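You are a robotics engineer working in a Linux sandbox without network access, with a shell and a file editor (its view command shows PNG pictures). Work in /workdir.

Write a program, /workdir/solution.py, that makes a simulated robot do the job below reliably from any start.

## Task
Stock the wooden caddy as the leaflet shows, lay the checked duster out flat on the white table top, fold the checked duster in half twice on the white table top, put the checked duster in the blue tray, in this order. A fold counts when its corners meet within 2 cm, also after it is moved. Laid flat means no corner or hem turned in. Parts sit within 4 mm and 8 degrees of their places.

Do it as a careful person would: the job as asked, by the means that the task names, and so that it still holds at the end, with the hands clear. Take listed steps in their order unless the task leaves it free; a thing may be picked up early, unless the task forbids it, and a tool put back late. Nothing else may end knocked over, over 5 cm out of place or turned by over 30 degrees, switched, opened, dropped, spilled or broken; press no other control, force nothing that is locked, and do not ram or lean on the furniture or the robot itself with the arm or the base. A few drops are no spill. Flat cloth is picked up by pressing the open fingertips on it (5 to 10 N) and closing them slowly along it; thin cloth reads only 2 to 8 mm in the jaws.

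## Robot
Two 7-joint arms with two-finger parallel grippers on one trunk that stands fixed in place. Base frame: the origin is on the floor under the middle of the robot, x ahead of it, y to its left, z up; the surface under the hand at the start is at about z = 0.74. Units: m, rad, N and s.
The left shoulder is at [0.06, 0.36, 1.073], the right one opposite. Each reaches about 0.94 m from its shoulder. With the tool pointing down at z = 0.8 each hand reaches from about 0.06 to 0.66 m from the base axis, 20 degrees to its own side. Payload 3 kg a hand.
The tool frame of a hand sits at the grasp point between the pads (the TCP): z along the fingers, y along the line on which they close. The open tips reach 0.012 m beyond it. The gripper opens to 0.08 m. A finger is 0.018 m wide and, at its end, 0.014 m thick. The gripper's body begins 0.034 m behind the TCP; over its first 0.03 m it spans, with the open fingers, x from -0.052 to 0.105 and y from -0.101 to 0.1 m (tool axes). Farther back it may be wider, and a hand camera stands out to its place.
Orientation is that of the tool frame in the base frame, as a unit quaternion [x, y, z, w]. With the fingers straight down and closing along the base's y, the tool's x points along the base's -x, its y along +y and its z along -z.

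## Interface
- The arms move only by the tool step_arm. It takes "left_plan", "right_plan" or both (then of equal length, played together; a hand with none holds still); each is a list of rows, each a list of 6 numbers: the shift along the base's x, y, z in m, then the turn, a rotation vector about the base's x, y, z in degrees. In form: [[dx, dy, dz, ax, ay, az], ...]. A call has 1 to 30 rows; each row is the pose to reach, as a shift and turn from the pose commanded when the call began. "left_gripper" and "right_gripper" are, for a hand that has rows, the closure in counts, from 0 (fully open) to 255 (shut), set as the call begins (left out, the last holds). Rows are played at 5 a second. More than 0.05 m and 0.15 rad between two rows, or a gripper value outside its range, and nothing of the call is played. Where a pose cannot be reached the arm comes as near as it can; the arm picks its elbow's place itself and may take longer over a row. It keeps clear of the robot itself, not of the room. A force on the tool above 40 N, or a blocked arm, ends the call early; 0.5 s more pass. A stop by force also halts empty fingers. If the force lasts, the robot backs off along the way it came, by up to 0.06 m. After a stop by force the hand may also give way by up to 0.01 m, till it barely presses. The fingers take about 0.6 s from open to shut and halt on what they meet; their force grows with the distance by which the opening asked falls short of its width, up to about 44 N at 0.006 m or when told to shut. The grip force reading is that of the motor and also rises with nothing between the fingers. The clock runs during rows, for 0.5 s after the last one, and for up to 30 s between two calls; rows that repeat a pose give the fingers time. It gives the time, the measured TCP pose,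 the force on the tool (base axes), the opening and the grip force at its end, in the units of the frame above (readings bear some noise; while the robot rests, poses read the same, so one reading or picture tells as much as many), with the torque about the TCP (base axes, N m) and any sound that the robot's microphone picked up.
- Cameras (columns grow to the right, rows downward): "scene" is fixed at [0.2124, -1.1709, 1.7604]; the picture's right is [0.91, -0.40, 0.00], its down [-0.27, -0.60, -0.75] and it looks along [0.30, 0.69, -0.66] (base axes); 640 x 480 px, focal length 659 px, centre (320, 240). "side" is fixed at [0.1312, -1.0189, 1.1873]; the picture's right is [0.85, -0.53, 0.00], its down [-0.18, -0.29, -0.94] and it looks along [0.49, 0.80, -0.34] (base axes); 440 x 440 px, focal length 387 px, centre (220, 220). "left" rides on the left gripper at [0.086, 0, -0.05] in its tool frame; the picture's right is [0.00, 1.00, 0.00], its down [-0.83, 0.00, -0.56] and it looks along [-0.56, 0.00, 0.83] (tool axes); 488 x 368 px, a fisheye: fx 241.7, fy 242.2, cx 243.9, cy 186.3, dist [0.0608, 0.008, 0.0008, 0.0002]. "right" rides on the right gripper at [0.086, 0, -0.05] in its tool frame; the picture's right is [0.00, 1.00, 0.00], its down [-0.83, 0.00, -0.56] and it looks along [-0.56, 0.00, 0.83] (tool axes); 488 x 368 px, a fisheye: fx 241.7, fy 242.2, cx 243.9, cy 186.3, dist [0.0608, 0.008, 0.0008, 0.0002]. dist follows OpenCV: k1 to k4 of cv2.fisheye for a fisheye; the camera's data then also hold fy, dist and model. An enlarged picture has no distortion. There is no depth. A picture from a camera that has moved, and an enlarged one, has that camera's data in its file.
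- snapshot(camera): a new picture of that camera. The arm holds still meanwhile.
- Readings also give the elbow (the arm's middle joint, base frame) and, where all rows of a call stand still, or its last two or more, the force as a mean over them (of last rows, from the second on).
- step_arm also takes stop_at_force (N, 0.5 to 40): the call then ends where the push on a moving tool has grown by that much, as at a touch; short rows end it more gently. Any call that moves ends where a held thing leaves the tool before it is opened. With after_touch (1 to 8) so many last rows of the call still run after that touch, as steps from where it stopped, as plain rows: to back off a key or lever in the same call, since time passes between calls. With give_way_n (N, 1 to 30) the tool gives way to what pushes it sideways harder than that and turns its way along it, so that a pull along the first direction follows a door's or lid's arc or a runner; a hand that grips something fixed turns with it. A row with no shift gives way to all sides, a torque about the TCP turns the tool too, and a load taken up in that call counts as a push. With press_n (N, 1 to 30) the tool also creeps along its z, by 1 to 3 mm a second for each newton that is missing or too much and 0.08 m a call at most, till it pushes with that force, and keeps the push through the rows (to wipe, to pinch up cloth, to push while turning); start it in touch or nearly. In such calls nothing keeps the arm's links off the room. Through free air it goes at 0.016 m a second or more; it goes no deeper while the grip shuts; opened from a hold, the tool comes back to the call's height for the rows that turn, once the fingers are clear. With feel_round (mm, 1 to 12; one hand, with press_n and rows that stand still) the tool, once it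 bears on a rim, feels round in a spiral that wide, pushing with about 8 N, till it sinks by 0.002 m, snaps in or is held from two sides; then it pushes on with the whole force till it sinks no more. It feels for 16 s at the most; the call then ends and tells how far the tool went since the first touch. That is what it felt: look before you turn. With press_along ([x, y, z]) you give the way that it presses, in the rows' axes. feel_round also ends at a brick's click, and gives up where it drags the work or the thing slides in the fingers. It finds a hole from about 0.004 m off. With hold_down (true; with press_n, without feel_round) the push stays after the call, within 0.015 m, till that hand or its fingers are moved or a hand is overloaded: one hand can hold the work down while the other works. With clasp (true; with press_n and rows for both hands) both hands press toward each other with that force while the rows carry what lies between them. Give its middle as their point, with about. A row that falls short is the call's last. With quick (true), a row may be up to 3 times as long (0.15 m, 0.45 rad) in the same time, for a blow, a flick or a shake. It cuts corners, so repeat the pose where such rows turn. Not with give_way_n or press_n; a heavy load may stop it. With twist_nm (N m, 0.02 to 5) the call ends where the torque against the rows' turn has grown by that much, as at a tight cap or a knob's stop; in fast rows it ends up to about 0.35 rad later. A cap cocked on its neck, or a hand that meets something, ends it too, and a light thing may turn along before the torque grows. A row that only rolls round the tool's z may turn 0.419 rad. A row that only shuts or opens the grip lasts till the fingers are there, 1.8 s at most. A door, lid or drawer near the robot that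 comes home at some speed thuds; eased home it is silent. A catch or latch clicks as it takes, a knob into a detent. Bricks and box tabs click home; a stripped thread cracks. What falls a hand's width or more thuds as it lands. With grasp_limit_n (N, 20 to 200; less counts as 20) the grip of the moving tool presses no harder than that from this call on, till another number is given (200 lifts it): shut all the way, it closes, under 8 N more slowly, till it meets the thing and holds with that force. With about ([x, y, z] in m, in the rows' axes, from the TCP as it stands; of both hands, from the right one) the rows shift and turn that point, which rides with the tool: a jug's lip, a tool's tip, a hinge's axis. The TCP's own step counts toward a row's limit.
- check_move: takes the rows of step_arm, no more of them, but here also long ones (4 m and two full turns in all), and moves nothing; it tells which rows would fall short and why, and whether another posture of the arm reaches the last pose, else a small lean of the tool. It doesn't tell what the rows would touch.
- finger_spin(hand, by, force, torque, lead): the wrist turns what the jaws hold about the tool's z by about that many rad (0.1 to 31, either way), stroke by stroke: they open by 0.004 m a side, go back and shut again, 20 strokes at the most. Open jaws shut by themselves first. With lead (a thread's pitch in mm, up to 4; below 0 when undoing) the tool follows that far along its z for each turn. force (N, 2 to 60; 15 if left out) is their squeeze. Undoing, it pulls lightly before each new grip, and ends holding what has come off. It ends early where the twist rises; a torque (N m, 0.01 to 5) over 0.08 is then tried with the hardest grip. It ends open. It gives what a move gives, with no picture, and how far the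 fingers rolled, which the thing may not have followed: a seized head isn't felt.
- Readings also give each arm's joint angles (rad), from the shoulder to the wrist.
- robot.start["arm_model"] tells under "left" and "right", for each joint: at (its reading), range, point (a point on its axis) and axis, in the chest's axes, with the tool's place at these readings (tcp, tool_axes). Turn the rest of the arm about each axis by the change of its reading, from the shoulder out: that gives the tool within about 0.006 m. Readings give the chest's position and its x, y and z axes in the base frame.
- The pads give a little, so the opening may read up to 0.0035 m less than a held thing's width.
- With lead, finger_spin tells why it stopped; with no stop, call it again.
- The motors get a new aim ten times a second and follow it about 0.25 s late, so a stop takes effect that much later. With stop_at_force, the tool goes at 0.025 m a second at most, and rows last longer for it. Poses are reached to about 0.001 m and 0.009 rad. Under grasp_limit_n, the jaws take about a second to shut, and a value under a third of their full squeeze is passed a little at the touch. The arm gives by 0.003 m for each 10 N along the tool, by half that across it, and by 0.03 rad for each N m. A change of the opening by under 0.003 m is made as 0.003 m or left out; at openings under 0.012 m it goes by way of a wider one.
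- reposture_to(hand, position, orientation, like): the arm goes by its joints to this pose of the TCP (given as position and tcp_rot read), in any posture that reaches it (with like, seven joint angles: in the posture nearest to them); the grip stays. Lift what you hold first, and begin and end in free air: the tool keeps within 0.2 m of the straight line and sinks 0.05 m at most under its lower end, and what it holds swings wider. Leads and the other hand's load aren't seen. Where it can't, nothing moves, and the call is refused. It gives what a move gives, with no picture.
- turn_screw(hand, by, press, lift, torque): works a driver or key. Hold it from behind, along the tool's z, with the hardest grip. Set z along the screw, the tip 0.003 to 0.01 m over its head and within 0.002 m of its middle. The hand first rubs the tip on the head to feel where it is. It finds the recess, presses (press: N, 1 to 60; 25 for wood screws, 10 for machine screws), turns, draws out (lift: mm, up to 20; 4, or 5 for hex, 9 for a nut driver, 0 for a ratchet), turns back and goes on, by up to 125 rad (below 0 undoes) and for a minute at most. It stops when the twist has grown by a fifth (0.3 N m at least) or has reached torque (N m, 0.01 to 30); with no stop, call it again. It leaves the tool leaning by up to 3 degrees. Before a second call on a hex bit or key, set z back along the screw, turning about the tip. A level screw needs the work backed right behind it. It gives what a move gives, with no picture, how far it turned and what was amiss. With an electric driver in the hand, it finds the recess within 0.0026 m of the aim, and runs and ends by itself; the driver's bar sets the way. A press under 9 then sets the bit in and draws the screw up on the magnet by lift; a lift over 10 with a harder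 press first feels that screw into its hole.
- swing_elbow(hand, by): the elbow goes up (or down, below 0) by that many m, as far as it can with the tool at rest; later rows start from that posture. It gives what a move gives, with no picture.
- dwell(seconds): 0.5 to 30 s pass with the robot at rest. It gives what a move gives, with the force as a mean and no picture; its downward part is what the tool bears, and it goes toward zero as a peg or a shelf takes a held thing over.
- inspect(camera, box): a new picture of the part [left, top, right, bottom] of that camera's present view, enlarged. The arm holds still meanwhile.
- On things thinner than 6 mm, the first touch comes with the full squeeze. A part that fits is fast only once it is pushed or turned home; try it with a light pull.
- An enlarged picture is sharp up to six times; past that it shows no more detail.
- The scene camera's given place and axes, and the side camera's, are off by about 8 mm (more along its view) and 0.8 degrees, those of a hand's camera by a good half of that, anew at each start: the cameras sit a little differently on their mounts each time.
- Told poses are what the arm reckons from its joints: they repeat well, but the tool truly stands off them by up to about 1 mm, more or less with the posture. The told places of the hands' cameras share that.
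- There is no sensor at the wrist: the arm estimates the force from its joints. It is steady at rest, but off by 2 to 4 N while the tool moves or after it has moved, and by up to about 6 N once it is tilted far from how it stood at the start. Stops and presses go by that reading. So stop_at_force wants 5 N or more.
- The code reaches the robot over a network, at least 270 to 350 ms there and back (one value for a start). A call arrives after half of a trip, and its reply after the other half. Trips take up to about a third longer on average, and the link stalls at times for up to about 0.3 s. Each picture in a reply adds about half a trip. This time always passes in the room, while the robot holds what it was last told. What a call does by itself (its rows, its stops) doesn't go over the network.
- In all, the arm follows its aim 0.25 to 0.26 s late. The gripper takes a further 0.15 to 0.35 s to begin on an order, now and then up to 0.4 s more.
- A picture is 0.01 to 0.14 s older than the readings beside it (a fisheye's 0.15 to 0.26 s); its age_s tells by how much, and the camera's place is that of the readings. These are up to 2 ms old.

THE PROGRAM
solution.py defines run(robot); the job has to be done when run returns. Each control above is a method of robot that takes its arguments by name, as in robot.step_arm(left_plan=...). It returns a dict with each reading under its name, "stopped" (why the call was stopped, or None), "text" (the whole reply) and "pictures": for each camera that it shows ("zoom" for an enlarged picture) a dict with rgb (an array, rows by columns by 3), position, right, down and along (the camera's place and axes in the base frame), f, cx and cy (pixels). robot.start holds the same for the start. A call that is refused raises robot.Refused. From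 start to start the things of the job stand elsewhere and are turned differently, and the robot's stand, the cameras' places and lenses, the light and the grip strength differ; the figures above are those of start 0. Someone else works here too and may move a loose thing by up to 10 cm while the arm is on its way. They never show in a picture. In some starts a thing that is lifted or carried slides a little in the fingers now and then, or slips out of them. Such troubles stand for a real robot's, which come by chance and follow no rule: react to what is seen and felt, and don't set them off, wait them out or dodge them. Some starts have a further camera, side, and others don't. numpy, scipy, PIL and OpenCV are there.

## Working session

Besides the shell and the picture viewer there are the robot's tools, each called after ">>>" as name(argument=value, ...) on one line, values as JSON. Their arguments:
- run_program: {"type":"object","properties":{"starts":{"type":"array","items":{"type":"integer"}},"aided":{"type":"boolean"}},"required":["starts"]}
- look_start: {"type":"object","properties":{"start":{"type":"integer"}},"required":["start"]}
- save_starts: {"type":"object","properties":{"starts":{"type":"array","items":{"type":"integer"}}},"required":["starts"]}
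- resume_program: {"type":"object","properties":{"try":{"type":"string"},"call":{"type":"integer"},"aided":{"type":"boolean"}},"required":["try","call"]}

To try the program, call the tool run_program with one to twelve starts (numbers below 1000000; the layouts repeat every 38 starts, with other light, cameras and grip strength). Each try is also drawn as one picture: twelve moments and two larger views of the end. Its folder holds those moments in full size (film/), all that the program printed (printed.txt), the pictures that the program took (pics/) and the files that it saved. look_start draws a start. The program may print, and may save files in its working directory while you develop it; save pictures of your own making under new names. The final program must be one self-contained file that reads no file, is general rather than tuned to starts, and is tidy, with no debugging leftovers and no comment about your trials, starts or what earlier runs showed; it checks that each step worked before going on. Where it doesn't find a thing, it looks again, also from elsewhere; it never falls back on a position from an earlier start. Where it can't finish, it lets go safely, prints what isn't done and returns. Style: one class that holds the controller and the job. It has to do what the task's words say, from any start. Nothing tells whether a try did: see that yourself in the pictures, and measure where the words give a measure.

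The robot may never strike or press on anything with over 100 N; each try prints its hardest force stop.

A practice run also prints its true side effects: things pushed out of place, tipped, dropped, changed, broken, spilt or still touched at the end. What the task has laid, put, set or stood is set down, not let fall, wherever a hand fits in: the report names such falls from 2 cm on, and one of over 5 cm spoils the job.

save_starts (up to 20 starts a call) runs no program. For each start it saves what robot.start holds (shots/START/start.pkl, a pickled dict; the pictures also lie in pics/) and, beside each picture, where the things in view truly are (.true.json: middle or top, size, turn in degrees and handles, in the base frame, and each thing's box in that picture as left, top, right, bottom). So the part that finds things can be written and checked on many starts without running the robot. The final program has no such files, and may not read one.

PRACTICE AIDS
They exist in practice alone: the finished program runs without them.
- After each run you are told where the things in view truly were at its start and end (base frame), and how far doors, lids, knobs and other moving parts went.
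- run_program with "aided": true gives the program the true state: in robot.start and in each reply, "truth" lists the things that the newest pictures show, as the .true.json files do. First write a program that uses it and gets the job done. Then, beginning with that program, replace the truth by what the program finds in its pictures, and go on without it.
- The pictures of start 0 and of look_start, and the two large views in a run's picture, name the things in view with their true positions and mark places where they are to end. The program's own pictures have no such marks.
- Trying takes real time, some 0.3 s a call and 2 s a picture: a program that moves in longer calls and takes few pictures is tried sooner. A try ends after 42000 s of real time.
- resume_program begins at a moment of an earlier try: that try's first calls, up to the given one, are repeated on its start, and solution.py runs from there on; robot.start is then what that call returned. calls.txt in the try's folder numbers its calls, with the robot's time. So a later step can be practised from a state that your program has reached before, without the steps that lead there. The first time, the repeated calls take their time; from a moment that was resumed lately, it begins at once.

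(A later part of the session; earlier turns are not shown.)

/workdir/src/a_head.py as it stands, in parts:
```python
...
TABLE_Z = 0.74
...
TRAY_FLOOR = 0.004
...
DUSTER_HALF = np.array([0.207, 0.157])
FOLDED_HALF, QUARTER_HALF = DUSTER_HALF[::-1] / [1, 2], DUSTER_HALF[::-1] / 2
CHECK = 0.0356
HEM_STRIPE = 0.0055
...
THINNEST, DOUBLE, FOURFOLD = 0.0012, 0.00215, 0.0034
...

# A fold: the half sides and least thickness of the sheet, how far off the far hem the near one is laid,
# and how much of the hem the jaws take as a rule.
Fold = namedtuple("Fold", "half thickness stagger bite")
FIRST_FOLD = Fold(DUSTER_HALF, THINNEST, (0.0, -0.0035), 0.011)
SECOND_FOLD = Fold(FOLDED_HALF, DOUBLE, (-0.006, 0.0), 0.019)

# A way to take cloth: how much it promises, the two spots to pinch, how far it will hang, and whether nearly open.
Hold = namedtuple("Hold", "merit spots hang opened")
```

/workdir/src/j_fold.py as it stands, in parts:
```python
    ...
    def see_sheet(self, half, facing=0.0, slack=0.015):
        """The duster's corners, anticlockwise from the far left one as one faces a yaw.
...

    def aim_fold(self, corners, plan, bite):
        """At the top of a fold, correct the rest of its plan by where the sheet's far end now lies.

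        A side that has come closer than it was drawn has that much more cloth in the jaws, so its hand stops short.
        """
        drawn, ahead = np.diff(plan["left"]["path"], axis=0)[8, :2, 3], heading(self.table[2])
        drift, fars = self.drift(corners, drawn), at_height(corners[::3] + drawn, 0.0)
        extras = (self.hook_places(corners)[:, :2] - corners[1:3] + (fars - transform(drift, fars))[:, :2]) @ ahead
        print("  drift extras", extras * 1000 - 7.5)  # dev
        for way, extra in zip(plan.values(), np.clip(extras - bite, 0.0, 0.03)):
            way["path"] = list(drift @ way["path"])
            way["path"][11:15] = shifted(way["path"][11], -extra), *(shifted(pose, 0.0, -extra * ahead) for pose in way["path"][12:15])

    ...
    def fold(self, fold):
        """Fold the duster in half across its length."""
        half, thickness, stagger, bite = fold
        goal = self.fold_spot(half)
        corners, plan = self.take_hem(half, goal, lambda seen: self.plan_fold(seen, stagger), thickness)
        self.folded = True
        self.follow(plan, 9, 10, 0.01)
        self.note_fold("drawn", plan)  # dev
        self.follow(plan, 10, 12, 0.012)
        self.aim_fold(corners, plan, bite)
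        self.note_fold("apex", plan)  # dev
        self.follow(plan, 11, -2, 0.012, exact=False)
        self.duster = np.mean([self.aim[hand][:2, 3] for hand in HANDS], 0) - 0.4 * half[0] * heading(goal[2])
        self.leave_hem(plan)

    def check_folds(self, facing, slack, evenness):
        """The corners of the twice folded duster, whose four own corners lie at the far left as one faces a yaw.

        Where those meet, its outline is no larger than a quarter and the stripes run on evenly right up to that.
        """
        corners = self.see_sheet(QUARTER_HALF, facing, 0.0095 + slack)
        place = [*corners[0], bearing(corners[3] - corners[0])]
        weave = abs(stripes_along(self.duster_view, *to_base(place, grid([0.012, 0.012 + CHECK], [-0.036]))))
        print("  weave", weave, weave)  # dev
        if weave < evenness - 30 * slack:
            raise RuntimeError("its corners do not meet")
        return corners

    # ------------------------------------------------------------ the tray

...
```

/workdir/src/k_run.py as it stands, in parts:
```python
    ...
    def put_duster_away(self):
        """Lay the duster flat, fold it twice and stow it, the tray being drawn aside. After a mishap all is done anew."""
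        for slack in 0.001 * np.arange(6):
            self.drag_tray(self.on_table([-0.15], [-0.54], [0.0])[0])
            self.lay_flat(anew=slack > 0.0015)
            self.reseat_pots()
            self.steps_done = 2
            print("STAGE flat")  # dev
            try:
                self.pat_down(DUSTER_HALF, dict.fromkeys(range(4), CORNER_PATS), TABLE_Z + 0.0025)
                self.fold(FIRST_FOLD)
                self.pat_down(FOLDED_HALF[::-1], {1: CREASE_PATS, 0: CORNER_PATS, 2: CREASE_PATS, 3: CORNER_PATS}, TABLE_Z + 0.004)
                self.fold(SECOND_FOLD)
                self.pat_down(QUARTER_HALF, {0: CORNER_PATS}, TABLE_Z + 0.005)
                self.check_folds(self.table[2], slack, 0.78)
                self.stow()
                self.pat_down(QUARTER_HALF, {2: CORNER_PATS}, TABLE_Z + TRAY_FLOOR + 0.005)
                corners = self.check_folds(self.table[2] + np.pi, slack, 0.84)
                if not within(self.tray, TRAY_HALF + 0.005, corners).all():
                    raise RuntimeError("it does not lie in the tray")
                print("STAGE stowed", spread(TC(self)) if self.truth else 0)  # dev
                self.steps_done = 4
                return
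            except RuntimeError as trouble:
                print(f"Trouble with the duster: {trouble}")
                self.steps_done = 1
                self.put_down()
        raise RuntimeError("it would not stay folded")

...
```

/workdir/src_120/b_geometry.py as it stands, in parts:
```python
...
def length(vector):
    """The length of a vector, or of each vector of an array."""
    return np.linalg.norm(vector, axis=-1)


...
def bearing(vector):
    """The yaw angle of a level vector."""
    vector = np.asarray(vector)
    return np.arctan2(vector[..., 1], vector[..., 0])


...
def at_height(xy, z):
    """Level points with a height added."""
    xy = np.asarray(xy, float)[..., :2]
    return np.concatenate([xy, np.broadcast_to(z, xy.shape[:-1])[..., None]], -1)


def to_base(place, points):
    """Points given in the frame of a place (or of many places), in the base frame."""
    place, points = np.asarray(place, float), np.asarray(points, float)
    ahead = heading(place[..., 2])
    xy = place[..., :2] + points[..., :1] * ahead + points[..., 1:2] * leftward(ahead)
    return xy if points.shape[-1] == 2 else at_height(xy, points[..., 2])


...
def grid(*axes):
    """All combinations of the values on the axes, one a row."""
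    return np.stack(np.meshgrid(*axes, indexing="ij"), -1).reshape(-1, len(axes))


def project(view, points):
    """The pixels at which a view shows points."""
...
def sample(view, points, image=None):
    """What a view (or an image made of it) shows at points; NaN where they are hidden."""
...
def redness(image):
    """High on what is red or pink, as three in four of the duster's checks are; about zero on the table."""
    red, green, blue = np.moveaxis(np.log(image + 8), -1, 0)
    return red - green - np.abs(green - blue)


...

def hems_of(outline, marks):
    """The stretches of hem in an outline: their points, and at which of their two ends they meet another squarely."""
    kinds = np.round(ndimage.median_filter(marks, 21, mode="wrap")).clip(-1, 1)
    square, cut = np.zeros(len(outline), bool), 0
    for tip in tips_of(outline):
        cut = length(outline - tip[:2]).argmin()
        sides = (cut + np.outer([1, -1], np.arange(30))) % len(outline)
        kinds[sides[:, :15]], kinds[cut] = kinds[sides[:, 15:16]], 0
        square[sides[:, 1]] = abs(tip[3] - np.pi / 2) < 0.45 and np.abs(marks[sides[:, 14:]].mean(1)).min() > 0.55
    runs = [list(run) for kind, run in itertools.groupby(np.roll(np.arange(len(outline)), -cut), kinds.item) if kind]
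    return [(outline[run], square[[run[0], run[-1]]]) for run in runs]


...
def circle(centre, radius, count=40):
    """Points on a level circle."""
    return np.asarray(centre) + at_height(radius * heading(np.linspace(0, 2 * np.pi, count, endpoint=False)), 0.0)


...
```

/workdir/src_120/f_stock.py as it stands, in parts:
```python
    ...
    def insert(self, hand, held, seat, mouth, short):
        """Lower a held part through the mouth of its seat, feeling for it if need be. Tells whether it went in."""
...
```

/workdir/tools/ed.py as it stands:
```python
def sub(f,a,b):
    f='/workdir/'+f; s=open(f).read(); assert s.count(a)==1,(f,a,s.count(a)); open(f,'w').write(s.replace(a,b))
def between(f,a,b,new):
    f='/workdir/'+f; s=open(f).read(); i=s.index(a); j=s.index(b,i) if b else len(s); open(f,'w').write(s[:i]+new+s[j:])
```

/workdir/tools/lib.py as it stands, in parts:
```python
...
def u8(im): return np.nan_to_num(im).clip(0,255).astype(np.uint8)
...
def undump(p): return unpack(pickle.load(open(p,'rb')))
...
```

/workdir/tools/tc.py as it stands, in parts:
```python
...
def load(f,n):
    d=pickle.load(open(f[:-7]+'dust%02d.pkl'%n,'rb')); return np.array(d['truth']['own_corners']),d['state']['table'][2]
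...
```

```bash
cd /workdir && cat > /tmp/e3.py <<'EOF'
exec(open('tools/ed.py').read())
between('src/a_head.py','# A fold: the half','# A way to take cloth:','''# A fold: the half sides and least thickness of the sheet, how far off the far hem the near one is laid,
# and by what share of any extra cloth in the jaws the hands stop short.
Fold = namedtuple("Fold", "half thickness stagger heed")
FIRST_FOLD = Fold(DUSTER_HALF, THINNEST, (0.0, -0.0035), 1.0)
SECOND_FOLD = Fold(FOLDED_HALF, DOUBLE, (-0.005, 0.0), 0.33)

''')
sub('src/j_fold.py','def aim_fold(self, corners, plan, bite):','def aim_fold(self, corners, plan, heed):')
sub('src/j_fold.py','np.clip(extras - bite,','heed * np.clip(extras - 0.011,')
sub('src/j_fold.py','stagger, bite = fold','stagger, heed = fold')
sub('src/j_fold.py','self.aim_fold(corners, plan, bite)','self.aim_fold(corners, plan, heed)')
between('src/j_fold.py','    def check_folds(','    # ------------------------------------------------------------ the tray','''    def check_folds(self, facing, top, slack):
        """The corners of the twice folded duster, whose four own corners lie at the far left as one faces a yaw.

        Where those meet, its outline is no larger than a quarter, and the top layer's corner lies close to its tip.
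        """
        corners = self.see_sheet(QUARTER_HALF, facing, 0.0095 + slack)
        likeness = corner_likeness(self.duster_view, [*corners[0], bearing(corners[1] - corners[0])], top, 0.0135 + slack)
        print("  weave", likeness, likeness)  # dev
        if likeness < 0.88 - 10 * slack:
            raise RuntimeError("its corners do not meet")
        return corners

''')
sub('src/k_run.py','self.check_folds(self.table[2], slack, 0.78)','self.check_folds(self.table[2], TABLE_Z + 0.005, slack + 0.0015)')
sub('src/k_run.py','self.check_folds(self.table[2] + np.pi, slack, 0.84)','self.check_folds(self.table[2] + np.pi, TABLE_Z + TRAY_FLOOR + 0.005, slack)')
sub('src/b_geometry.py','def hems_of(','''def corner_likeness(view, place, level, reach):
    """How well, up to 1, the four checks at a corner of the duster show whole, within reach of a place."""
    offsets = grid(*[np.arange(-0.002, reach, 0.001)] * 2, np.arange(-2, 3) * 0.06 + place[2])
    places = to_base(place, offsets[length(offsets[:, :2].clip(0)) < reach])
    patch = grid(*[np.arange(0.002, 0.031, 0.002)] * 2)
    points = at_height(to_base(places[:, None], patch), level)
    tones = np.nan_to_num(sample(view, points, redness(view["image"]).clip(-0.05)))
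    stripes = np.clip(3 * np.cos(2 * np.pi * (patch - [HEM_STRIPE, 0.004]) / CHECK), -1, 1)
    stripes = (stripes - stripes.mean(0)) / stripes.std(0) / len(patch)
    return (np.abs(tones @ stripes).sum(1) / (np.sqrt(2) * tones.std(1) + 1e-6)).max()


def hems_of(''')
EOF
python3 /tmp/e3.py; cat tools/ed.py; grep -n "A way to take" -B8 -A3 src/a_head.py; grep -n "def check_folds" -A16 src/j_fold.py; grep -c stripes_along src/*.py
cd tools; cat > ck6.py <<'EOF'
from lib import *
O=pickle.load(open('/tmp/checks2.pkl','rb'))
for o in O:
    c=o['c']; sl=0.0015*(not o['ready']); a=corner_likeness(o['view'],[*c[0],bearing(c[1]-c[0])],TABLE_Z+0.005+0.004*o['ready'],0.0135+sl)
    ok=a>0.88-10*sl
    if ok==(o['sp']>19.5) or not ok: print(o['r'],o['n'],o['ready'],round(o['sp']),round(a,3),ok)
EOF
python3 ck6.py
```

```text
def sub(f,a,b):
    f='/workdir/'+f; s=open(f).read(); assert s.count(a)==1,(f,a,s.count(a)); open(f,'w').write(s.replace(a,b))
def between(f,a,b,new):
    f='/workdir/'+f; s=open(f).read(); i=s.index(a); j=s.index(b,i) if b else len(s); open(f,'w').write(s[:i]+new+s[j:])
90-         *(Part("amber", ROLL, (*POST_XY, BOARD_Z + below * ROLL.height)) for below in range(3)))
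91-
92-# A fold: the half sides and least thickness of the sheet, how far off the far hem the near one is laid,
93-# and by what share of any extra cloth in the jaws the hands stop short.
94-Fold = namedtuple("Fold", "half thickness stagger heed")
95-FIRST_FOLD = Fold(DUSTER_HALF, THINNEST, (0.0, -0.0035), 1.0)
96-SECOND_FOLD = Fold(FOLDED_HALF, DOUBLE, (-0.005, 0.0), 0.33)
97-
98:# A way to take cloth: how much it promises, the two spots to pinch, how far it will hang, and whether nearly open.
99-Hold = namedtuple("Hold", "merit spots hang opened")
100-
101-
241:    def check_folds(self, facing, top, slack):
242-        """The corners of the twice folded duster, whose four own corners lie at the far left as one faces a yaw.
243-
244-        Where those meet, its outline is no larger than a quarter, and the top layer's corner lies close to its tip.
245-        """
246-        corners = self.see_sheet(QUARTER_HALF, facing, 0.0095 + slack)
247-        likeness = corner_likeness(self.duster_view, [*corners[0], bearing(corners[1] - corners[0])], top, 0.0135 + slack)
248-        print("  weave", likeness, likeness)  # dev
249-        if likeness < 0.88 - 10 * slack:
250-            raise RuntimeError("its corners do not meet")
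251-        return corners
252-
253-    # ------------------------------------------------------------ the tray
254-
255-    def plan_drag(self, goal):
256-        """Plan to take the tray by one of its walls and draw it to a place."""
257-        start, self.tray = self.tray, None
src/a_head.py:0
src/b_geometry.py:2
src/c_control.py:0
src/d_see.py:0
src/e_parts.py:0
src/f_stock.py:0
src/g_look.py:0
src/h_cloth.py:0
src/i_flat.py:0
src/j_fold.py:0
src/k_run.py:0
src/z_main.py:0
107_start249 11 False 30 0.834 False
107_start249 46 False 29 0.912 True
107_start249 53 True 31 0.905 True
112_start268 13 False 24 0.664 False
112_start268 20 True 22 0.732 False
112_start270 35 True 27 0.893 True
112_start273 25 True 19 0.868 False
114_start268 11 False 29 0.737 False
114_start268 38 True 20 0.873 False
115_start268 11 False 55 0.86 False
116_start268 14 False 29 0.872 True
118_start252 31 True 19 0.874 False
118_start267 15 False 17 0.84 False
118_start270 16 False 18 0.833 False
118_start270 21 True 19 0.833 False
118_start278 16 False 23 0.541 False
120_start285 19 True 20 0.9 True
120_start291 47 False 20 0.886 True
121_start295 24 False 18 0.81 False
121_start296 57 False 21 0.728 False
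121_start305 28 False 33 0.711 False
121_start305 34 True 31 0.585 False
```

```bash
cd /workdir && grep -n -i "force" runs/121_start295/log.txt runs/121_start297/log.txt | grep -v "stop_at_force $" | grep -v "stop_at_force stopped" | cut -c1-260 | head; grep -n "Trouble bare" -B7 runs/121_start302/log.txt | cut -c1-200 | sed -n 18,46p
```

```text
runs/121_start295/log.txt:1314:#970 2441.3/4897 step  l n3 p[0.4632, -0.1099, 0.7549] f[0.9, 1.8, 0.1] w0.0799 r n3 p[0.4488, -0.3236, 0.7542] f[-3.3, -1.0, 1.7] w0.0796  stopped in row 1 (right hand): the force on the tool passed its limit at 50 N (the readin
runs/121_start295/log.txt:1315:Trouble with the duster: stopped in row 1 (right hand): the force on the tool passed its limit at 50 N (the readings are from after the stop); the commanded pose is now the measured one
734-#550 1302.7/2300 repo  r n0 p[0.6608, -0.0771, 0.9119] f[1.3, -0.3, -0.8] w0.0419 dq 0.02 
735-#551 1303.9/2301 repo  r n0 p[0.6613, -0.0765, 0.8424] f[0.9, -0.7, -1.6] w0.0419 dq 0.02 
736-#552 1306.4/2302 step  l n6 p[0.6019, 0.1461, 0.7622] f[-0.5, -0.2, -0.2] w0.0205 r n6 p[0.6607, -0.0768, 0.7626] f[1.0, -0.7, -0.6] w0.0198  
737-#553 1308.9/2307 step  l n9 p[0.6025, 0.1458, 0.7552] f[-1.4, -0.2, 1.2] w0.0205  stop_at_force stopped in row 8 (left hand): the force on the tool changed by as much as was asked; the commanded p
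738-#554 1311.6/2315 step  r n9 p[0.6614, -0.0766, 0.7539] f[0.7, -0.1, -1.2] w0.0198  stop_at_force stopped in row 9 (right hand): the force on the tool changed by as much as was asked; the commanded
739-#555 1313.0/2320 step  l n3 p[0.6017, 0.1468, 0.7561] f[-0.4, -0.8, -0.3] w0.0205 r n3 p[0.661, -0.0769, 0.7536] f[0.5, 1.0, 2.0] w0.0198  stop_at_force 
740:Trouble bare
--
749-#562 1327.8/2333 repo  l n0 p[0.6004, 0.1457, 0.8422] f[-1.1, 2.3, -0.2] w0.0205 dq 0.01 
750-#563 1329.7/2334 repo  r n0 p[0.6594, -0.0766, 0.9114] f[0.9, -0.7, -0.8] w0.0198 dq 0.01 
751-#564 1331.1/2335 repo  r n0 p[0.6596, -0.0764, 0.842] f[0.4, 0.0, -2.3] w0.0198 dq 0.01 
752-#565 1333.2/2336 step  l n6 p[0.6007, 0.1466, 0.7619] f[-2.1, 0.0, 1.3] w0.0205 r n6 p[0.6594, -0.0765, 0.7624] f[1.3, -1.0, -0.3] w0.0198  
753-#566 1335.8/2340 step  l n9 p[0.6009, 0.1462, 0.7552] f[-1.0, 0.5, 0.3] w0.0205  stop_at_force stopped in row 9 (left hand): the force on the tool changed by as much as was asked; the commanded po
754-#567 1338.5/2347 step  r n9 p[0.6602, -0.0762, 0.7538] f[0.1, -0.7, -1.6] w0.0198  stop_at_force stopped in row 9 (right hand): the force on the tool changed by as much as was asked; the commanded
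755-#568 1340.0/2351 step  l n3 p[0.6009, 0.1462, 0.7563] f[-0.8, 1.0, 0.3] w0.0205 r n3 p[0.6601, -0.0763, 0.7536] f[-0.1, -1.8, 2.7] w0.0198  stop_at_force 
756:Trouble bare
--
765-#575 1354.6/2365 repo  l n0 p[0.6014, 0.1459, 0.8422] f[-1.8, 1.2, -0.4] w0.0205 dq 0.01 
766-#576 1356.6/2366 repo  r n0 p[0.6603, -0.077, 0.9117] f[1.7, -1.2, -0.4] w0.0198 dq 0.01 
767-#577 1357.8/2367 repo  r n0 p[0.6605, -0.0761, 0.8422] f[0.9, -0.2, -0.2] w0.0198 dq 0.01 
768-#578 1359.9/2368 step  l n6 p[0.601, 0.1464, 0.7622] f[-0.7, 0.2, 0.8] w0.0205 r n6 p[0.6602, -0.0767, 0.7618] f[0.4, 0.3, 0.4] w0.0198  
769-#579 1362.2/2373 step  l n9 p[0.6013, 0.146, 0.7551] f[-1.8, 0.0, 1.3] w0.0205  stop_at_force stopped in row 8 (left hand): the force on the tool changed by as much as was asked; the commanded pos
770-#580 1364.9/2379 step  r n9 p[0.6603, -0.0765, 0.7539] f[0.5, -1.9, 1.2] w0.0198  stop_at_force stopped in row 9 (right hand): the force on the tool changed by as much as was asked; the commanded 
771-#581 1366.4/2384 step  l n3 p[0.6013, 0.1461, 0.7564] f[-1.8, 0.7, 0.8] w0.0205 r n3 p[0.6606, -0.0763, 0.7536] f[-0.6, -1.8, 5.0] w0.0198  stop_at_force 
772:Trouble bare
--
1293-  act H1.3 [0.6888 0.0195 0.2106]
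1294-#955 2327.5/4172 repo  l n0 p[0.5285, 0.1767, 0.8407] f[-1.1, 0.7, -0.8] w0.0416 dq 0.05 
1295-#956 2330.3/4174 repo  r n0 p[0.5178, -0.173, 0.841] f[0.1, 0.1, -2.3] w0.0416 dq 0.03 
```

```bash
cd /workdir/tools && cat > /tmp/v.py <<'EOF'
import sys; sys.path.insert(0,'/workdir/tools')
from lib import *
ims=[]
for r,n,P in (('121_start302',20,[(0.6025,0.1458),(0.661,-0.0766)]),('121_start295',44,[(0.4632,-0.1099),(0.4488,-0.3236)])):
    d=undump('/workdir/runs/%s/dust%02d.pkl'%(r,n)); v=d['views'][-1]; im=np.ascontiguousarray(u8(v['image']))
    for p in P: cv2.circle(im,tuple(project(v,np.array([*p,0.742])).astype(int).tolist()),5,(0,255,0),-1)
    ims.append(cv2.resize(im,(600,600)))
cv2.imwrite('/workdir/view/a.png',np.hstack(ims)[...,::-1])
EOF
python3 /tmp/v.py; cd ..; grep -n "def tip_height" -A8 src/b_geometry.py; sed -n 1304,1314p runs/121_start295/log.txt | cut -c1-330; grep -n "passed its" -B6 runs/121_start297/log.txt | cut -c1-300; grep -c "Trouble bare" runs/12[01]*/log.txt runs/118*/log.txt | tr '\n' ' ' | sed 's/runs.//g; s/.log.txt//g'; sed -n 553p runs/121_start302/calls.txt | cut -c1-300
```

```text
96:def tip_height(pose, reach):
97-    """How high the lowest edge is of the fingertips of a hand in a pose, which reach that far to either side."""
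98-    return pose[2, 3] - np.abs(pose[2, :3]) @ [0.009, reach, 0.012]
99-
100-
101-def turn_between(first, second):
102-    """The rotation vectors that take the first poses' axes to the second's."""
103-    change = second[..., :3, :3] @ np.swapaxes(first[..., :3, :3], -1, -2)
104-    return Rotation.from_matrix(change.reshape(-1, 3, 3)).as_rotvec().reshape(change.shape[:-1])
  edge 0.0003583483061937832 0.00015404769460321266 1.0
  excess [4.8721 4.5122 7.9297 3.5149]
  overhangs [ 6.5827 10.6473]
#963 2427.0/4874 repo  r n0 p[0.4501, -0.325, 0.8429] f[1.4, -2.0, 2.3] w0.0796 dq 0.02 
#964 2430.0/4876 repo  l n0 p[0.4667, -0.112, 0.8433] f[-1.8, -0.6, -0.5] w0.0799 dq 0.03 
#965 2432.1/4877 step  l n6 p[0.4666, -0.1113, 0.7632] f[-0.9, 0.9, 0.2] w0.0799 r n6 p[0.4497, -0.3243, 0.7629] f[-0.9, -2.5, 1.5] w0.0796  
#966 2435.1/4881 step  l n9 p[0.4668, -0.1121, 0.7543] f[0.0, 1.0, -0.5] w0.0799  stop_at_force stopped in row 9 (left hand): the force on the tool changed by as much as was asked; the commanded pose now lies on the row's line, as far along as the tool got
#967 2437.9/4888 step  r n9 p[0.4501, -0.3243, 0.754] f[-2.4, -2.9, 2.7] w0.0796  stop_at_force stopped in row 9 (right hand): the force on the tool changed by as much as was asked; the commanded pose now lies on the row's line, as far along as the tool got
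#968 2439.3/4891 step  l n3 p[0.4664, -0.1114, 0.7541] f[0.3, 2.0, 1.7] w0.0799 r n3 p[0.4502, -0.3243, 0.7538] f[-3.8, -2.7, 12.3] w0.0796  stop_at_force 
#969 2440.3/4894 step  l n1 p[0.4634, -0.1099, 0.754] f[0.5, 2.7, 1.6] w0.0799 r n1 p[0.4494, -0.3239, 0.7537] f[-3.0, -0.9, 9.3] w0.0796  stop_at_force 
#970 2441.3/4897 step  l n3 p[0.4632, -0.1099, 0.7549] f[0.9, 1.8, 0.1] w0.0799 r n3 p[0.4488, -0.3236, 0.7542] f[-3.3, -1.0, 1.7] w0.0796  stopped in row 1 (right hand): the force on the tool passed its limit at 50 N (the readings are from after the stop); the commanded pose is now the measured one
544-#418 897.4/1443 repo  l n0 p[0.4204, -0.0222, 0.8432] f[0.7, -0.6, 1.2] w0.0799 dq 0.02 
545-#419 900.0/1445 repo  r n0 p[0.3323, -0.5468, 1.0404] f[0.9, -1.2, 1.2] w0.0797 dq 0.02 
546-#420 903.8/1447 repo  r n0 p[0.4001, -0.2352, 0.8433] f[0.1, -0.1, 1.1] w0.0797 dq 0.08 
547-#421 905.8/1448 step  l n6 p[0.4208, -0.0219, 0.7629] f[-0.5, 0.6, 1.2] w0.0799 r n6 p[0.4003, -0.2349, 0.7634] f[-0.4, -0.7, 1.6] w0.0797  
548-#422 908.6/1453 step  l n9 p[0.4206, -0.0222, 0.7542] f[0.0, -0.2, 0.9] w0.0799  stop_at_force stopped in row 9 (left hand): the force on the tool changed by as much as was asked; the commanded pose now lies on the row's line, as far along as the tool got
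549-#423 911.4/1461 step  r n9 p[0.4002, -0.2352, 0.7538] f[1.2, -0.8, 2.5] w0.0797  stop_at_force stopped in row 9 (right hand): the force on the tool changed by as much as was asked; the commanded pose now lies on the row's line, as far along as the tool got
550:#424 913.1/1467 step  l n3 p[0.4205, -0.0222, 0.7542] f[1.0, 0.1, 1.9] w0.0799 r n3 p[0.4001, -0.2351, 0.754] f[0.6, -0.3, 2.4] w0.0797  stop_at_force stopped in row 3 (right hand): the force on the tool passed its limit at 51 N (the readings are from after the stop); the commanded pose is now t
120_start277:2 120_start283:0 120_start284:0 120_start285:1 120_start286:0 120_start287:1 120_start288:0 120_start289:0 120_start290:0 120_start291:0 120_start292:0 120_start293:1 121_start294:0 121_start295:0 121_start296:2 121_start297:1 121_start298:0 121_start299:0 121_start300:0 121_start301:1 121_start302:8 121_start303:2 121_start304:1 121_start305:0 118_start252:3 118_start266:0 118_start267:0 118_start270:0 118_start274:0 118_start275:0 118_start277:0 118_start278:0 118_start279:1 118_start280:0 118_start281:0 118_start282:0 553 1308.9 s step_arm
```

View /workdir/view/a.png

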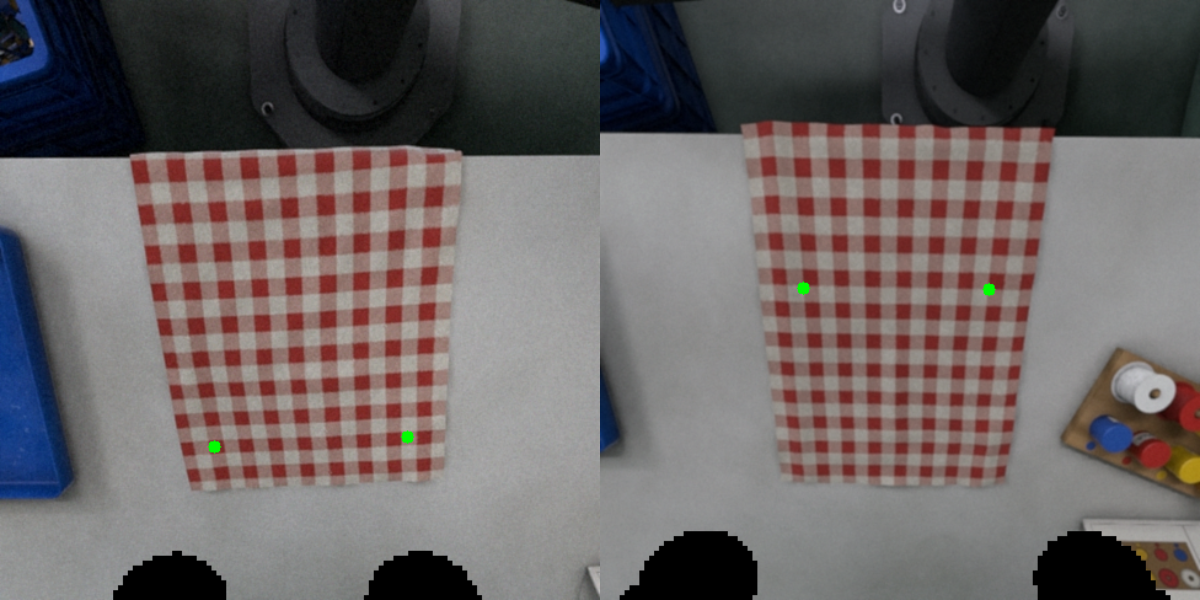

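```bash
cd /workdir && cat > /tmp/z.py <<'EOF'
import glob,re,collections,numpy as np
Z=[]
for f in sorted(glob.glob('runs/1[12]*/log.txt')):
    on=False
    for l in open(f):
        if l.startswith('  act '): on=l.startswith('  act sl')
        if l.startswith('  DUSTER'): on=False
        m=re.search(r'step  (\w) n9 p\[(.*?)\]',l)
        if on and m: Z.append((float(m[2].split(',')[2]),f[5:17],m[1]))
z=np.array([a[0] for a in Z]); print(sorted(collections.Counter(np.round((z-0.75)*5000).astype(int).tolist()).items()))
print([a for a in Z if a[0]>0.7549][:40])
EOF
python3 /tmp/z.py; grep -h "passed its" runs/1[12]*/log.txt | sed 's/ stopped in/|/; s/(the read.*//' | cut -c1-220
```

```text
[(15, 1), (16, 1), (17, 7), (18, 14), (19, 49), (20, 57), (21, 12), (22, 8), (23, 5), (24, 6), (25, 16), (26, 10), (27, 4), (28, 5), (29, 4), (30, 3), (31, 7), (32, 5), (33, 5), (34, 4), (35, 6), (36, 1), (37, 1), (38, 1)]
[(0.7559, '112_start266', 'l'), (0.7556, '112_start266', 'l'), (0.7552, '112_start266', 'l'), (0.7553, '112_start266', 'l'), (0.7551, '112_start266', 'l'), (0.7553, '112_start266', 'l'), (0.7552, '112_start266', 'l'), (0.7554, '112_start266', 'l'), (0.7576, '112_start266', 'l'), (0.755, '112_start271', 'l'), (0.7557, '112_start271', 'r'), (0.7551, '112_start272', 'r'), (0.7568, '112_start272', 'l'), (0.7557, '112_start272', 'r'), (0.755, '112_start274', 'r'), (0.7562, '112_start274', 'r'), (0.7555, '112_start274', 'l'), (0.7559, '112_start274', 'r'), (0.7553, '112_start274', 'l'), (0.7562, '112_start274', 'r'), (0.7566, '112_start274', 'l'), (0.7565, '112_start274', 'l'), (0.755, '118_start266', 'l'), (0.7571, '118_start275', 'r'), (0.7567, '118_start280', 'l'), (0.7562, '118_start280', 'r'), (0.7552, '120_start283', 'l'), (0.757, '120_start283', 'r'), (0.7574,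 '120_start283', 'r'), (0.7551, '120_start283', 'l'), (0.7566, '120_start283', 'r'), (0.7564, '120_start285', 'r'), (0.7569, '120_start289', 'l'), (0.756, '120_start289', 'r'), (0.7557, '120_start290', 'l'), (0.7556, '120_start290', 'l'), (0.755, '120_start291', 'r'), (0.7563, '120_start291', 'l'), (0.7566, '120_start291', 'r'), (0.7551, '120_start293', 'l')]
#61 403.7/90 step  l n1 p[0.5058, 0.1237, 0.7818] f[2.2, -0.3, 0.0] w0.0356 | row 1 (left hand): the force on the tool passed its limit at 40 N 
Trouble with the blue pot:| row 1 (left hand): the force on the tool passed its limit at 40 N 
#439 935.2/1326 step  l n3 p[0.3797, 0.0862, 0.7537] f[-1.0, 1.2, 1.2] w0.0796 r n3 p[0.4061, -0.1258, 0.7541] f[-1.1, 0.2, 1.1] w0.0799 | row 3 (right hand): the force on the tool passed its limit at 62 N 
Trouble with the duster:| row 3 (right hand): the force on the tool passed its limit at 62 N 
#970 2441.3/4897 step  l n3 p[0.4632, -0.1099, 0.7549] f[0.9, 1.8, 0.1] w0.0799 r n3 p[0.4488, -0.3236, 0.7542] f[-3.3, -1.0, 1.7] w0.0796 | row 1 (right hand): the force on the tool passed its limit at 50 N 
Trouble with the duster:| row 1 (right hand): the force on the tool passed its limit at 50 N 
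#424 913.1/1467 step  l n3 p[0.4205, -0.0222, 0.7542] f[1.0, 0.1, 1.9] w0.0799 r n3 p[0.4001, -0.2351, 0.754] f[0.6, -0.3, 2.4] w0.0797  stop_at_force| row 3 (right hand): the force on the tool passed its limit at 51 N 
```

```bash
cd /workdir && sed -i 's/@ \[0.009, reach, 0.012\]/@ [0.0075, reach, 0.012]/' src/b_geometry.py && cat tools/final.sh && cat src/c_control.py src/z_main.py
```

```text
#!/bin/bash
cd /workdir; cat src/[a-z]_*.py | grep -v '# dev$' > solution.py; python3 -c "import solution"
class Job:
    """The controller of the two arms, and the job that it does.

    A step that cannot go on raises RuntimeError; its caller tries again or gives up.
    """

    def __init__(self, robot):
        self.robot = robot
        self.readings = dict(robot.start)
        self.arms = {hand: self.arm_model(hand) for hand in HANDS}
        self.aim = {hand: self.pose(hand) for hand in HANDS}
        self.mount = {hand: np.eye(4) for hand in HANDS}
        self.rest, self.gains = {}, {}
        self.saved = {}  # dev
        self.table = self.tray = self.leaflet = self.caddy = self.duster = self.duster_view = None
        self.loose, self.seated, self.heap, self.blocked = [], [], [], []
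        self.folded, self.knocks, self.steps_done = False, 0, 0
        self.dice = np.random.default_rng(0)
        self.spans, self.caddy_shift = dict.fromkeys(HANDS, FULL_OPEN - JAW_PLAY), np.zeros(2)
        self.load = dict.fromkeys(HANDS, NO_LOAD)

    # ------------------------------------------------------------ readings and moves

    def pose(self, hand):
        """The measured pose of a hand."""
        return rigid(Rotation.from_quat(self.readings[hand + "_tcp_rot"]).as_matrix(),
                     self.readings[hand + "_position"])

    def joints(self, hand):
        """The measured joint angles of an arm."""
        return np.array(self.readings[hand + "_joint angles"], float)

    def opening(self, hand):
        """The measured gap between a hand's pads."""
        return float(self.readings[hand + "_gripper_width"])

    def order(self, control, **arguments):
        """Call one of the robot's controls and keep its readings."""
        try:
            reply = getattr(self.robot, control)(**arguments)
        except self.robot.Refused as refusal:
            raise RuntimeError(f"{control} was refused: {refusal}") from refusal
        self.readings.update(reply)
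        if "left the tool" in (reply.get("stopped") or ""):
            self.load = dict.fromkeys(HANDS, NO_LOAD)
        return reply

    def move(self, paths, step=0.04, settle=0, opening=None, exact=True, **options):
        """Take hands along straight lines through their waypoints, in step.

        Returns whether a touch ended the move. Without options that ask for
        touch, a stop raises RuntimeError, and so does a missed goal of an exact move.
        """
        rows = subdivide({hand: np.array([[self.aim[hand], *path, *path[-1:] * settle]])
                          for hand, path in paths.items()}, step, 0.14)
        for first in range(1, next(iter(rows.values())).shape[1], 30):
            arguments = dict(options)
            for hand in paths:
                poses, start = rows[hand][0, first:first + 30], self.aim[hand]
                arguments[hand + "_plan"] = np.hstack([poses[:, :3, 3] - start[:3, 3],
                                                       np.degrees(turn_between(start, poses))]).tolist()
                if opening is not None:
                    arguments[hand + "_gripper"] = int(round(255 * (1 - opening / FULL_OPEN)))
            reply = self.order("step_arm", **arguments)
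            short = "out of reach" in reply["text"]
            for hand in paths:
                strayed = reply["stopped"] or short or "press_n" in options
                self.aim[hand] = self.pose(hand) if strayed else rows[hand][0, first:first + 30][-1]
            if (short and exact) or (reply["stopped"] and not {"stop_at_force", "press_n"} & set(options)):
                raise RuntimeError(reply["stopped"] or "a pose was out of reach")
            if reply["stopped"] or short:
                break
        return bool(reply["stopped"])

    def set_jaws(self, hands, opening, **options):
        """Open or shut the jaws of hands that stay where they are. Returns whether a touch cut that short."""
        return self.move({hand: [self.aim[hand]] for hand in hands}, opening=opening, **options)

    def route(self, hand, postures, goal):
        """The room on, and the stations of, an arm's best way to the joint angles goal from the arms' postures."""
        start, other = postures[hand], postures[OTHER[hand]]
        if np.abs(goal - start).max() < 0.02:
            return 1.0, []
        ends = np.array([start, goal])
        routes = [[]]
        for rise in (0.07, 0.16):
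            raised = np.array([shifted(pose, rise) for pose in self.flange(hand, ends)])
            above = self.solve(hand, ends, raised, 8)[0]
            routes += [[above[0]], [above[1]], [above[0], above[1]]]
        if hand in self.rest:
            routes += [[self.rest[hand]], [above[0], self.rest[hand], above[1]]]
        rooms = [self.route_room(hand, [start, *route, goal], other) for route in routes]
        chosen = next(route for route, room in zip(routes, rooms) if room >= min(0.025, max(rooms) - 0.002))
        return max(rooms) - min(0.002, self.route_room(hand, [start, start], other) - 0.002), [*chosen, goal]

    def stations(self, orders):
        """The way through free air by the first roomy one of orders, all lists of (hand, joint angles), or None."""
        best, most = None, 0.0
        for order in orders:
            postures, stations, least = {hand: self.joints(hand) for hand in HANDS}, [], 1.0
            for hand, goal in order:
                room, route = self.route(hand, postures, goal)
                postures[hand], least = goal, min(least, room)
                stations += [(hand, posture) for posture in route]
            if least >= most:
                best, most = stations, least + 0.003
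            if most > 0.02:
                break
        return best

    def travel(self, *orders):
        """Take the arms through free air by one of orders. Where there is no way, they draw back and try other elbows."""
        def swung(hand, goal):
            return self.solve(hand, goal[None] + swing * ELBOW_SWING, self.flange(hand, goal[None]), 8)[0][0]

        for swing in (0.0, 0.0, -0.7, 0.7):
            stations = self.stations([(hand, swung(hand, goal)) for hand, goal in order] for order in orders)
            if stations is not None:
                try:
                    for hand, posture in stations:
                        self.reposture(hand, posture)
                    return
                except RuntimeError as trouble:
                    if not isinstance(trouble.__cause__, self.robot.Refused):
                        raise
            self.draw_back()
        raise RuntimeError("the arms have no free way")

    def draw_back(self):
        """Raise the hands over the things on the table and take them a little toward where they wait."""
        paths = {}
        for hand, posture in self.rest.items():
            way, up = (self.flange(hand, posture[None])[0] - self.aim[hand])[:2, 3], max(CARRY_Z - self.aim[hand][2, 3], 0)
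            paths[hand] = [shifted(self.aim[hand], up), shifted(self.aim[hand], up + 0.02, min(length(way), 0.08) * unit(way))]
        if paths:
            self.move(paths, exact=False)

    def reposture(self, hand, posture):
        """Turn an arm's joints evenly to a posture, in two legs if the tool would swing wide.

        Where the robot refuses that, the tool is led along the same way row by row.
        """
        if self.knocks > 2:
            raise InterruptedError("the arms keep meeting things that were not seen")
        joints = np.linspace(self.joints(hand), posture, 13)
        poses = self.flange(hand, joints)
        tips = poses[:, :3, 3]
        if (min(tips[[0, -1], 2]) - tips[:, 2].min() > 0.035
                or length(tips - np.linspace(tips[0], tips[-1], 13)).max() > 0.15):
            self.reposture(hand, joints[6])
        try:
            reply = self.order("reposture_to", hand=hand, position=tips[-1].tolist(), like=posture.tolist(),
                               orientation=Rotation.from_matrix(poses[-1, :3, :3]).as_quat().tolist())
        except RuntimeError:
            rest = list(self.flange(hand, np.linspace(self.joints(hand), posture, 7)[1:]))
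            if self.can_follow(hand, rest):
                self.move({hand: rest}, exact=False)
            if np.abs(self.aim[hand] - poses[-1]).max() > 0.001:
                raise
            return
        self.aim[hand] = self.pose(hand) if reply["stopped"] else poses[-1]
        self.knocks += "force" in (reply["stopped"] or "")
        if reply["stopped"]:
            raise RuntimeError(reply["stopped"])

    def park(self, hand):
        """Draw an arm back to its own side, clear of the work."""
        if hand not in self.rest:
            shoulder, side = self.arms[hand]["points"][0, :2], SIDE[hand]
            choices = [(abs(swing - 0.6) + 4 * reach,
                        [tool_pose(at_height(shoulder + reach * heading(side * swing), TABLE_Z + 0.3), side * swing)])
                       for swing in np.arange(-0.6, 0.9, 0.15) for reach in (0.33, 0.39)]
            found = self.plan({hand: choices}, margin=0.04)
            if found is None:
                raise RuntimeError(f"the {hand} arm has no place to wait")
            self.rest[hand] = found[hand]["posture"]
        self.travel([(hand, self.rest[hand])])

    # ------------------------------------------------------------ arm model and planning

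    def arm_model(self, hand):
        """The joints of an arm in the base frame, and balls that fill its links."""
        told = self.robot.start["arm_model"][hand]
        chest = rigid(np.transpose(self.robot.start["chest axes"]), self.robot.start["chest position"])
        points, axes = transform(chest, told["point"]), unit(np.array(told["axis"]) @ chest[:3, :3].T)
        tool = chest @ rigid(Rotation.from_matrix(np.transpose(told["tool_axes"])).as_matrix(), told["tcp"])
        upper = unit(points[2] - points[1])
        fore = axes[4] * np.sign(axes[4] @ (points[4] - points[3]))
        inward, fingers = -SIDE[hand] * axes[5], tool[:3, 2]
        hub = tool[:3, 3] + fingers * ((points[5] - tool[:3, 3]) @ fingers)
        balls = [(2, points[1] + along * upper, 0.06) for along in (0.12, 0.22)]
        balls += [(3, points[3] + across * axes[3], 0.057) for across in (-0.06, 0.0, 0.06)]
        balls += [(4, points[4] - back * fore + across * inward, radius) for back, across, radius in (
            (0.29, 0.0, 0.06), (0.22, 0.0, 0.06), (0.17, 0.045, 0.05), (0.12, 0.075, 0.038),
            (0.07, 0.085, 0.038), (0.0, 0.08, 0.052), (0.0, 0.04, 0.05), (0.0, -0.005, 0.05))]
        balls += [(5, hub + along * fingers, 0.047) for along in (-0.035, 0.0, 0.04, 0.075)]
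        low, high = np.transpose(told["range"])
        return {"zero": np.array(told["at"]), "low": low + 0.04, "high": high - 0.04, "points": points, "axes": axes,
                "tool": tool, "links": np.array([ball[0] for ball in balls]),
                "balls": np.array([[*ball[1], ball[2]] for ball in balls])}

    @staticmethod
    def gripper_balls(opening):
        """Balls (x, y, z, radius in the tool frame) that fill the gripper; the fingers come first."""
        fingers = [(0.0, side * (opening / 2 + out), z, radius)
                   for out, z, radius in ((0.007, 0.004, 0.0085), (0.008, -0.008, 0.009),
                                          (0.013, -0.02, 0.01), (0.016, -0.032, 0.012)) for side in (-1, 1)]
        body = [(0.0, y, -0.057, 0.023) for y in np.linspace(-0.081, 0.081, 9)]
        body += [(0.0, y, -0.09, 0.026) for y in np.linspace(-0.078, 0.078, 5)]
        fittings = [(-0.034, 0.0, -0.064, 0.024), (0.089, 0.0, -0.067, 0.021), (0.056, 0.0, -0.087, 0.014),
                    (-0.048, 0.048, -0.135, 0.026), (-0.048, -0.048, -0.135, 0.026)]
        return np.array(fingers + body + fittings)

    def link_frames(self, hand, joints):
        """How each link has moved from the model's posture, for rows of joint angles."""
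        arm = self.arms[hand]
        turns = (joints - arm["zero"])[..., None] * arm["axes"]
        frames = np.zeros((len(joints), 7, 4, 4))
        frames[..., :3, :3] = Rotation.from_rotvec(turns.reshape(-1, 3)).as_matrix().reshape(-1, 7, 3, 3)
        frames[..., :3, 3] = arm["points"] - np.einsum("nkij,kj->nki", frames[..., :3, :3], arm["points"])
        frames[..., 3, 3] = 1
        for k in range(1, 7):
            frames[:, k] = frames[:, k - 1] @ frames[:, k]
        return frames

    def flange(self, hand, joints):
        """The tool poses for rows of joint angles."""
        return self.link_frames(hand, joints)[:, 6] @ self.arms[hand]["tool"]

    def body(self, hand, joints, opening, laden=False):
        """Centres (per row of joint angles) and radii of the balls of gripper, arm and, if laden, what it holds."""
        arm, gripper = self.arms[hand], self.gripper_balls(opening)
        gripper = np.vstack([gripper, self.load[hand]]) if laden else gripper
        centres = np.vstack([transform(arm["tool"], gripper[:, :3]), arm["balls"][:, :3]])
        frames = self.link_frames(hand, joints)[:, np.r_[np.full(len(gripper), 6), arm["links"]], :3]
        return (np.einsum("nkij,kj->nki", frames[..., :3], centres) + frames[..., 3],
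                np.r_[gripper[:, 3], arm["balls"][:, 3]])

    def solve(self, hand, joints, goals, rounds):
        """Move rows of joint angles by the least change toward poses; also tells which get there."""
        arm = self.arms[hand]
        for remaining in range(rounds, -1, -1):
            frames = self.link_frames(hand, joints)
            tools = frames[:, 6] @ arm["tool"]
            error = np.hstack([goals[:, :3, 3] - tools[:, :3, 3], 0.3 * turn_between(tools, goals)])
            if remaining == 0 or np.abs(error).max() < 1e-5:
                break
            axes = np.einsum("nkij,kj->nki", frames[..., :3, :3], arm["axes"])
            points = np.einsum("nkij,kj->nki", frames[..., :3, :3], arm["points"]) + frames[..., :3, 3]
            rates = np.concatenate([np.cross(axes, tools[:, None, :3, 3] - points), 0.3 * axes], 2)
            normal = rates.transpose(0, 2, 1) @ rates + 1e-4 * np.eye(6)
            change = (rates @ np.linalg.solve(normal, error[..., None]))[..., 0]
            change /= np.maximum(np.abs(change).max(1, keepdims=True) / 0.5, 1)
            joints = np.clip(joints + change, arm["low"], arm["high"])
        wrist = frames[:, 4, :3, :3] @ arm["points"][4] + frames[:, 4, :3, 3]
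        return joints, (length(error) < 0.001) & (length(wrist - arm["points"][0]) < 0.711)

    def obstacles(self, without=None):
        """All that the arms must keep off but the table top; without is a part to leave out."""
        found = [block([*to_base(self.table, way * (TABLE_HALF + 2)), self.table[2]], (2, 2), 3.0)
                 for way in np.eye(2)]
        if self.leaflet is None:
            found.append(block([*to_base(self.table, [0.22, 0]), self.table[2]], (0.12, TABLE_HALF[1]),
                               TABLE_Z + LEAFLET_HEIGHT))
        for share in np.linspace(0, 1, 8, endpoint=False) if self.leaflet is not None else ():
            front = share * LEAFLET_SETBACK
            found.append(block([*to_base(self.leaflet, [(front + LEAFLET_DEPTH) / 2, 0]), self.leaflet[2]],
                               ((LEAFLET_DEPTH - front) / 2, LEAFLET_HALF_WIDTH),
                               TABLE_Z + (share + 0.125) * LEAFLET_HEIGHT))
        for way in np.vstack([np.eye(2), -np.eye(2)]) if self.tray is not None else ():
            found.append(block([*to_base(self.tray, way * (TRAY_HALF - 0.002)), self.tray[2]],
                               np.where(way, 0.002, TRAY_HALF), TABLE_Z + TRAY_HEIGHT))
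        return found + self.caddy_obstacles(without)

    def room(self, centres, radii, obstacles):
        """How far rows of balls keep from obstacles, from the robot's stand and, the fingers apart, from the table."""
        tops = gap([block(self.table, TABLE_HALF, TABLE_Z), block((0, 0, 0), STAND_HALF, TABLE_Z + 0.01)], centres) - radii
        columns = [block([*arm["points"][0, :2], 0], (0, 0), arm["points"][0, 2] - 0.1, COLUMN_RADIUS)
                   for arm in self.arms.values()]
        return np.minimum((gap([*obstacles, *columns], centres) - radii).min(-1), tops[..., 8:].min(-1))

    @staticmethod
    def room_between(first, second):
        """How far two arms, each given as centres and radii, keep apart beyond what the robot demands."""
        distance = length(first[0][..., :, None, :] - second[0][..., None, :, :])
        return (distance - first[1][:, None] - second[1]).min((-1, -2)) - 0.025

    def route_room(self, hand, postures, other):
        """The least room on an arm's way by the joints through postures, the other arm being in a posture."""
        joints = np.vstack([np.linspace(start, end, 24) for start, end in zip(postures, postures[1:])])
        centres, radii = body = self.body(hand, joints, self.opening(hand), laden=True)
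        return min(self.room(*body, self.obstacles()).min(), (centres[..., 2] - radii).min() - TABLE_Z,
                   self.room_between(body, self.body(OTHER[hand], other[None], FULL_OPEN)).min())

    def trace(self, hand, paths, elbows):
        """The joint angles along finely cut paths, and which of the paths the arm can follow."""
        side, first = SIDE[hand], paths[:, 0]
        toward = bearing(first[:, :2, 3] - 0.2 * first[:, :2, 2] - self.arms[hand]["points"][0, :2])
        roll = side * (bearing(first[:, :2, 1] - leftward(first[:, :2, 0])) - np.pi / 2 - toward)
        middle = (self.arms[hand]["low"][6] + self.arms[hand]["high"][6]) / 2
        joints = [0.0, 0.4, 0.0, 1.9, 0.0, 0.9, 0.0] + np.outer(elbows, ELBOW_SWING)
        joints[:, 0] -= side * toward
        joints[:, 6] = middle + wrap(roll - middle)
        joints, able = self.solve(hand, joints, first, 14)
        course = np.repeat(joints[:, None], paths.shape[1], 1)
        for k in range(1, paths.shape[1]):
            live = np.flatnonzero(able)
            if len(live):
                course[live, k], able[live] = self.solve(hand, course[live, k - 1], paths[live, k], 3)
        return course, able

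    def can_follow(self, hand, path):
        """Whether an arm can go on from where it is through waypoints."""
        joints, able = self.joints(hand)[None], [True]
        for pose in subdivide({hand: np.array([[self.aim[hand], *path]])}, 0.06, 0.35)[hand][0, 1:]:
            if able[0]:
                joints, able = self.solve(hand, joints, pose[None], 3)
        return able[0]

    def plan(self, choices, opening=FULL_OPEN, margin=0.01, obstacles=None, swings=(0.0, -0.7, 0.7)):
        """The cheapest of each hand's (cost, waypoints) choices that the arms can follow together.

        Gives, per hand, the choice's index, path, cost and starting posture, or None.
        """
        obstacles = self.obstacles() if obstacles is None else obstacles
        fine = subdivide({hand: np.array([path for _, path in options]) for hand, options in choices.items()},
                         0.06, 0.35)
        ranked = {}
        for hand, options in choices.items():
            index, elbows = np.tile(np.arange(len(options)), len(swings)), np.repeat(swings, len(options))
            course, able = self.trace(hand, fine[hand][index], elbows)
            if not able.any():
                return None
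            course, index, elbows = course[able], index[able], elbows[able]
            centres, radii = self.body(hand, course.reshape(-1, 7), opening)
            centres = centres.reshape(*course.shape[:2], -1, 3)
            room = self.room(centres, radii, obstacles).min(1)
            cost = (np.array([options[i][0] for i in index]) + 0.2 * np.abs(elbows)
                    + 40 * np.maximum(margin + 0.012 - room, 0) + 0.02 * length(course[:, 0] - self.joints(hand)))
            ranked[hand] = [{"index": index[i], "path": options[index[i]][1], "cost": cost[i],
                             "posture": course[i, 0], "body": (centres[i], radii)}
                            for i in np.argsort(cost) if room[i] >= margin][:40]
        for picks in sorted(itertools.product(*ranked.values()), key=lambda ps: sum(p["cost"] for p in ps)):
            bodies = [pick["body"] for pick in picks]
            idle = OTHER[next(iter(choices))]
            if len(picks) == 1:
                bodies.append(self.body(idle, self.rest.get(idle, self.joints(idle))[None], FULL_OPEN))
            if self.room_between(*[(c[:1], r) for c, r in bodies]).min() > 0.005 \
                    and self.room_between(*bodies).min() > 0.005:
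                return dict(zip(choices, picks))
        return None

    @staticmethod
    def cost_of(plan):
        """What a plan costs in all."""
        return sum(way["cost"] for way in plan.values())

    def cheapest(self, plans):
        """The cheapest of plans, of which some may be None."""
        best = min(filter(None, plans), key=self.cost_of, default=None)
        if best is None:
            raise RuntimeError("no hand can get there")
        return best

    def take_up(self, plan):
        """Bring the arms to the start of a plan; an arm that has no part in it waits aside."""
        for hand in HANDS:
            if hand not in plan:
                self.park(hand)
        orders = list(itertools.permutations([(hand, way["posture"]) for hand, way in plan.items()]))
        self.travel(*orders, *([(order[-1][0], self.rest[order[-1][0]]), *order] for order in orders))



def run(robot):
    """Do the whole job with a robot."""
    Job(robot).work()
```

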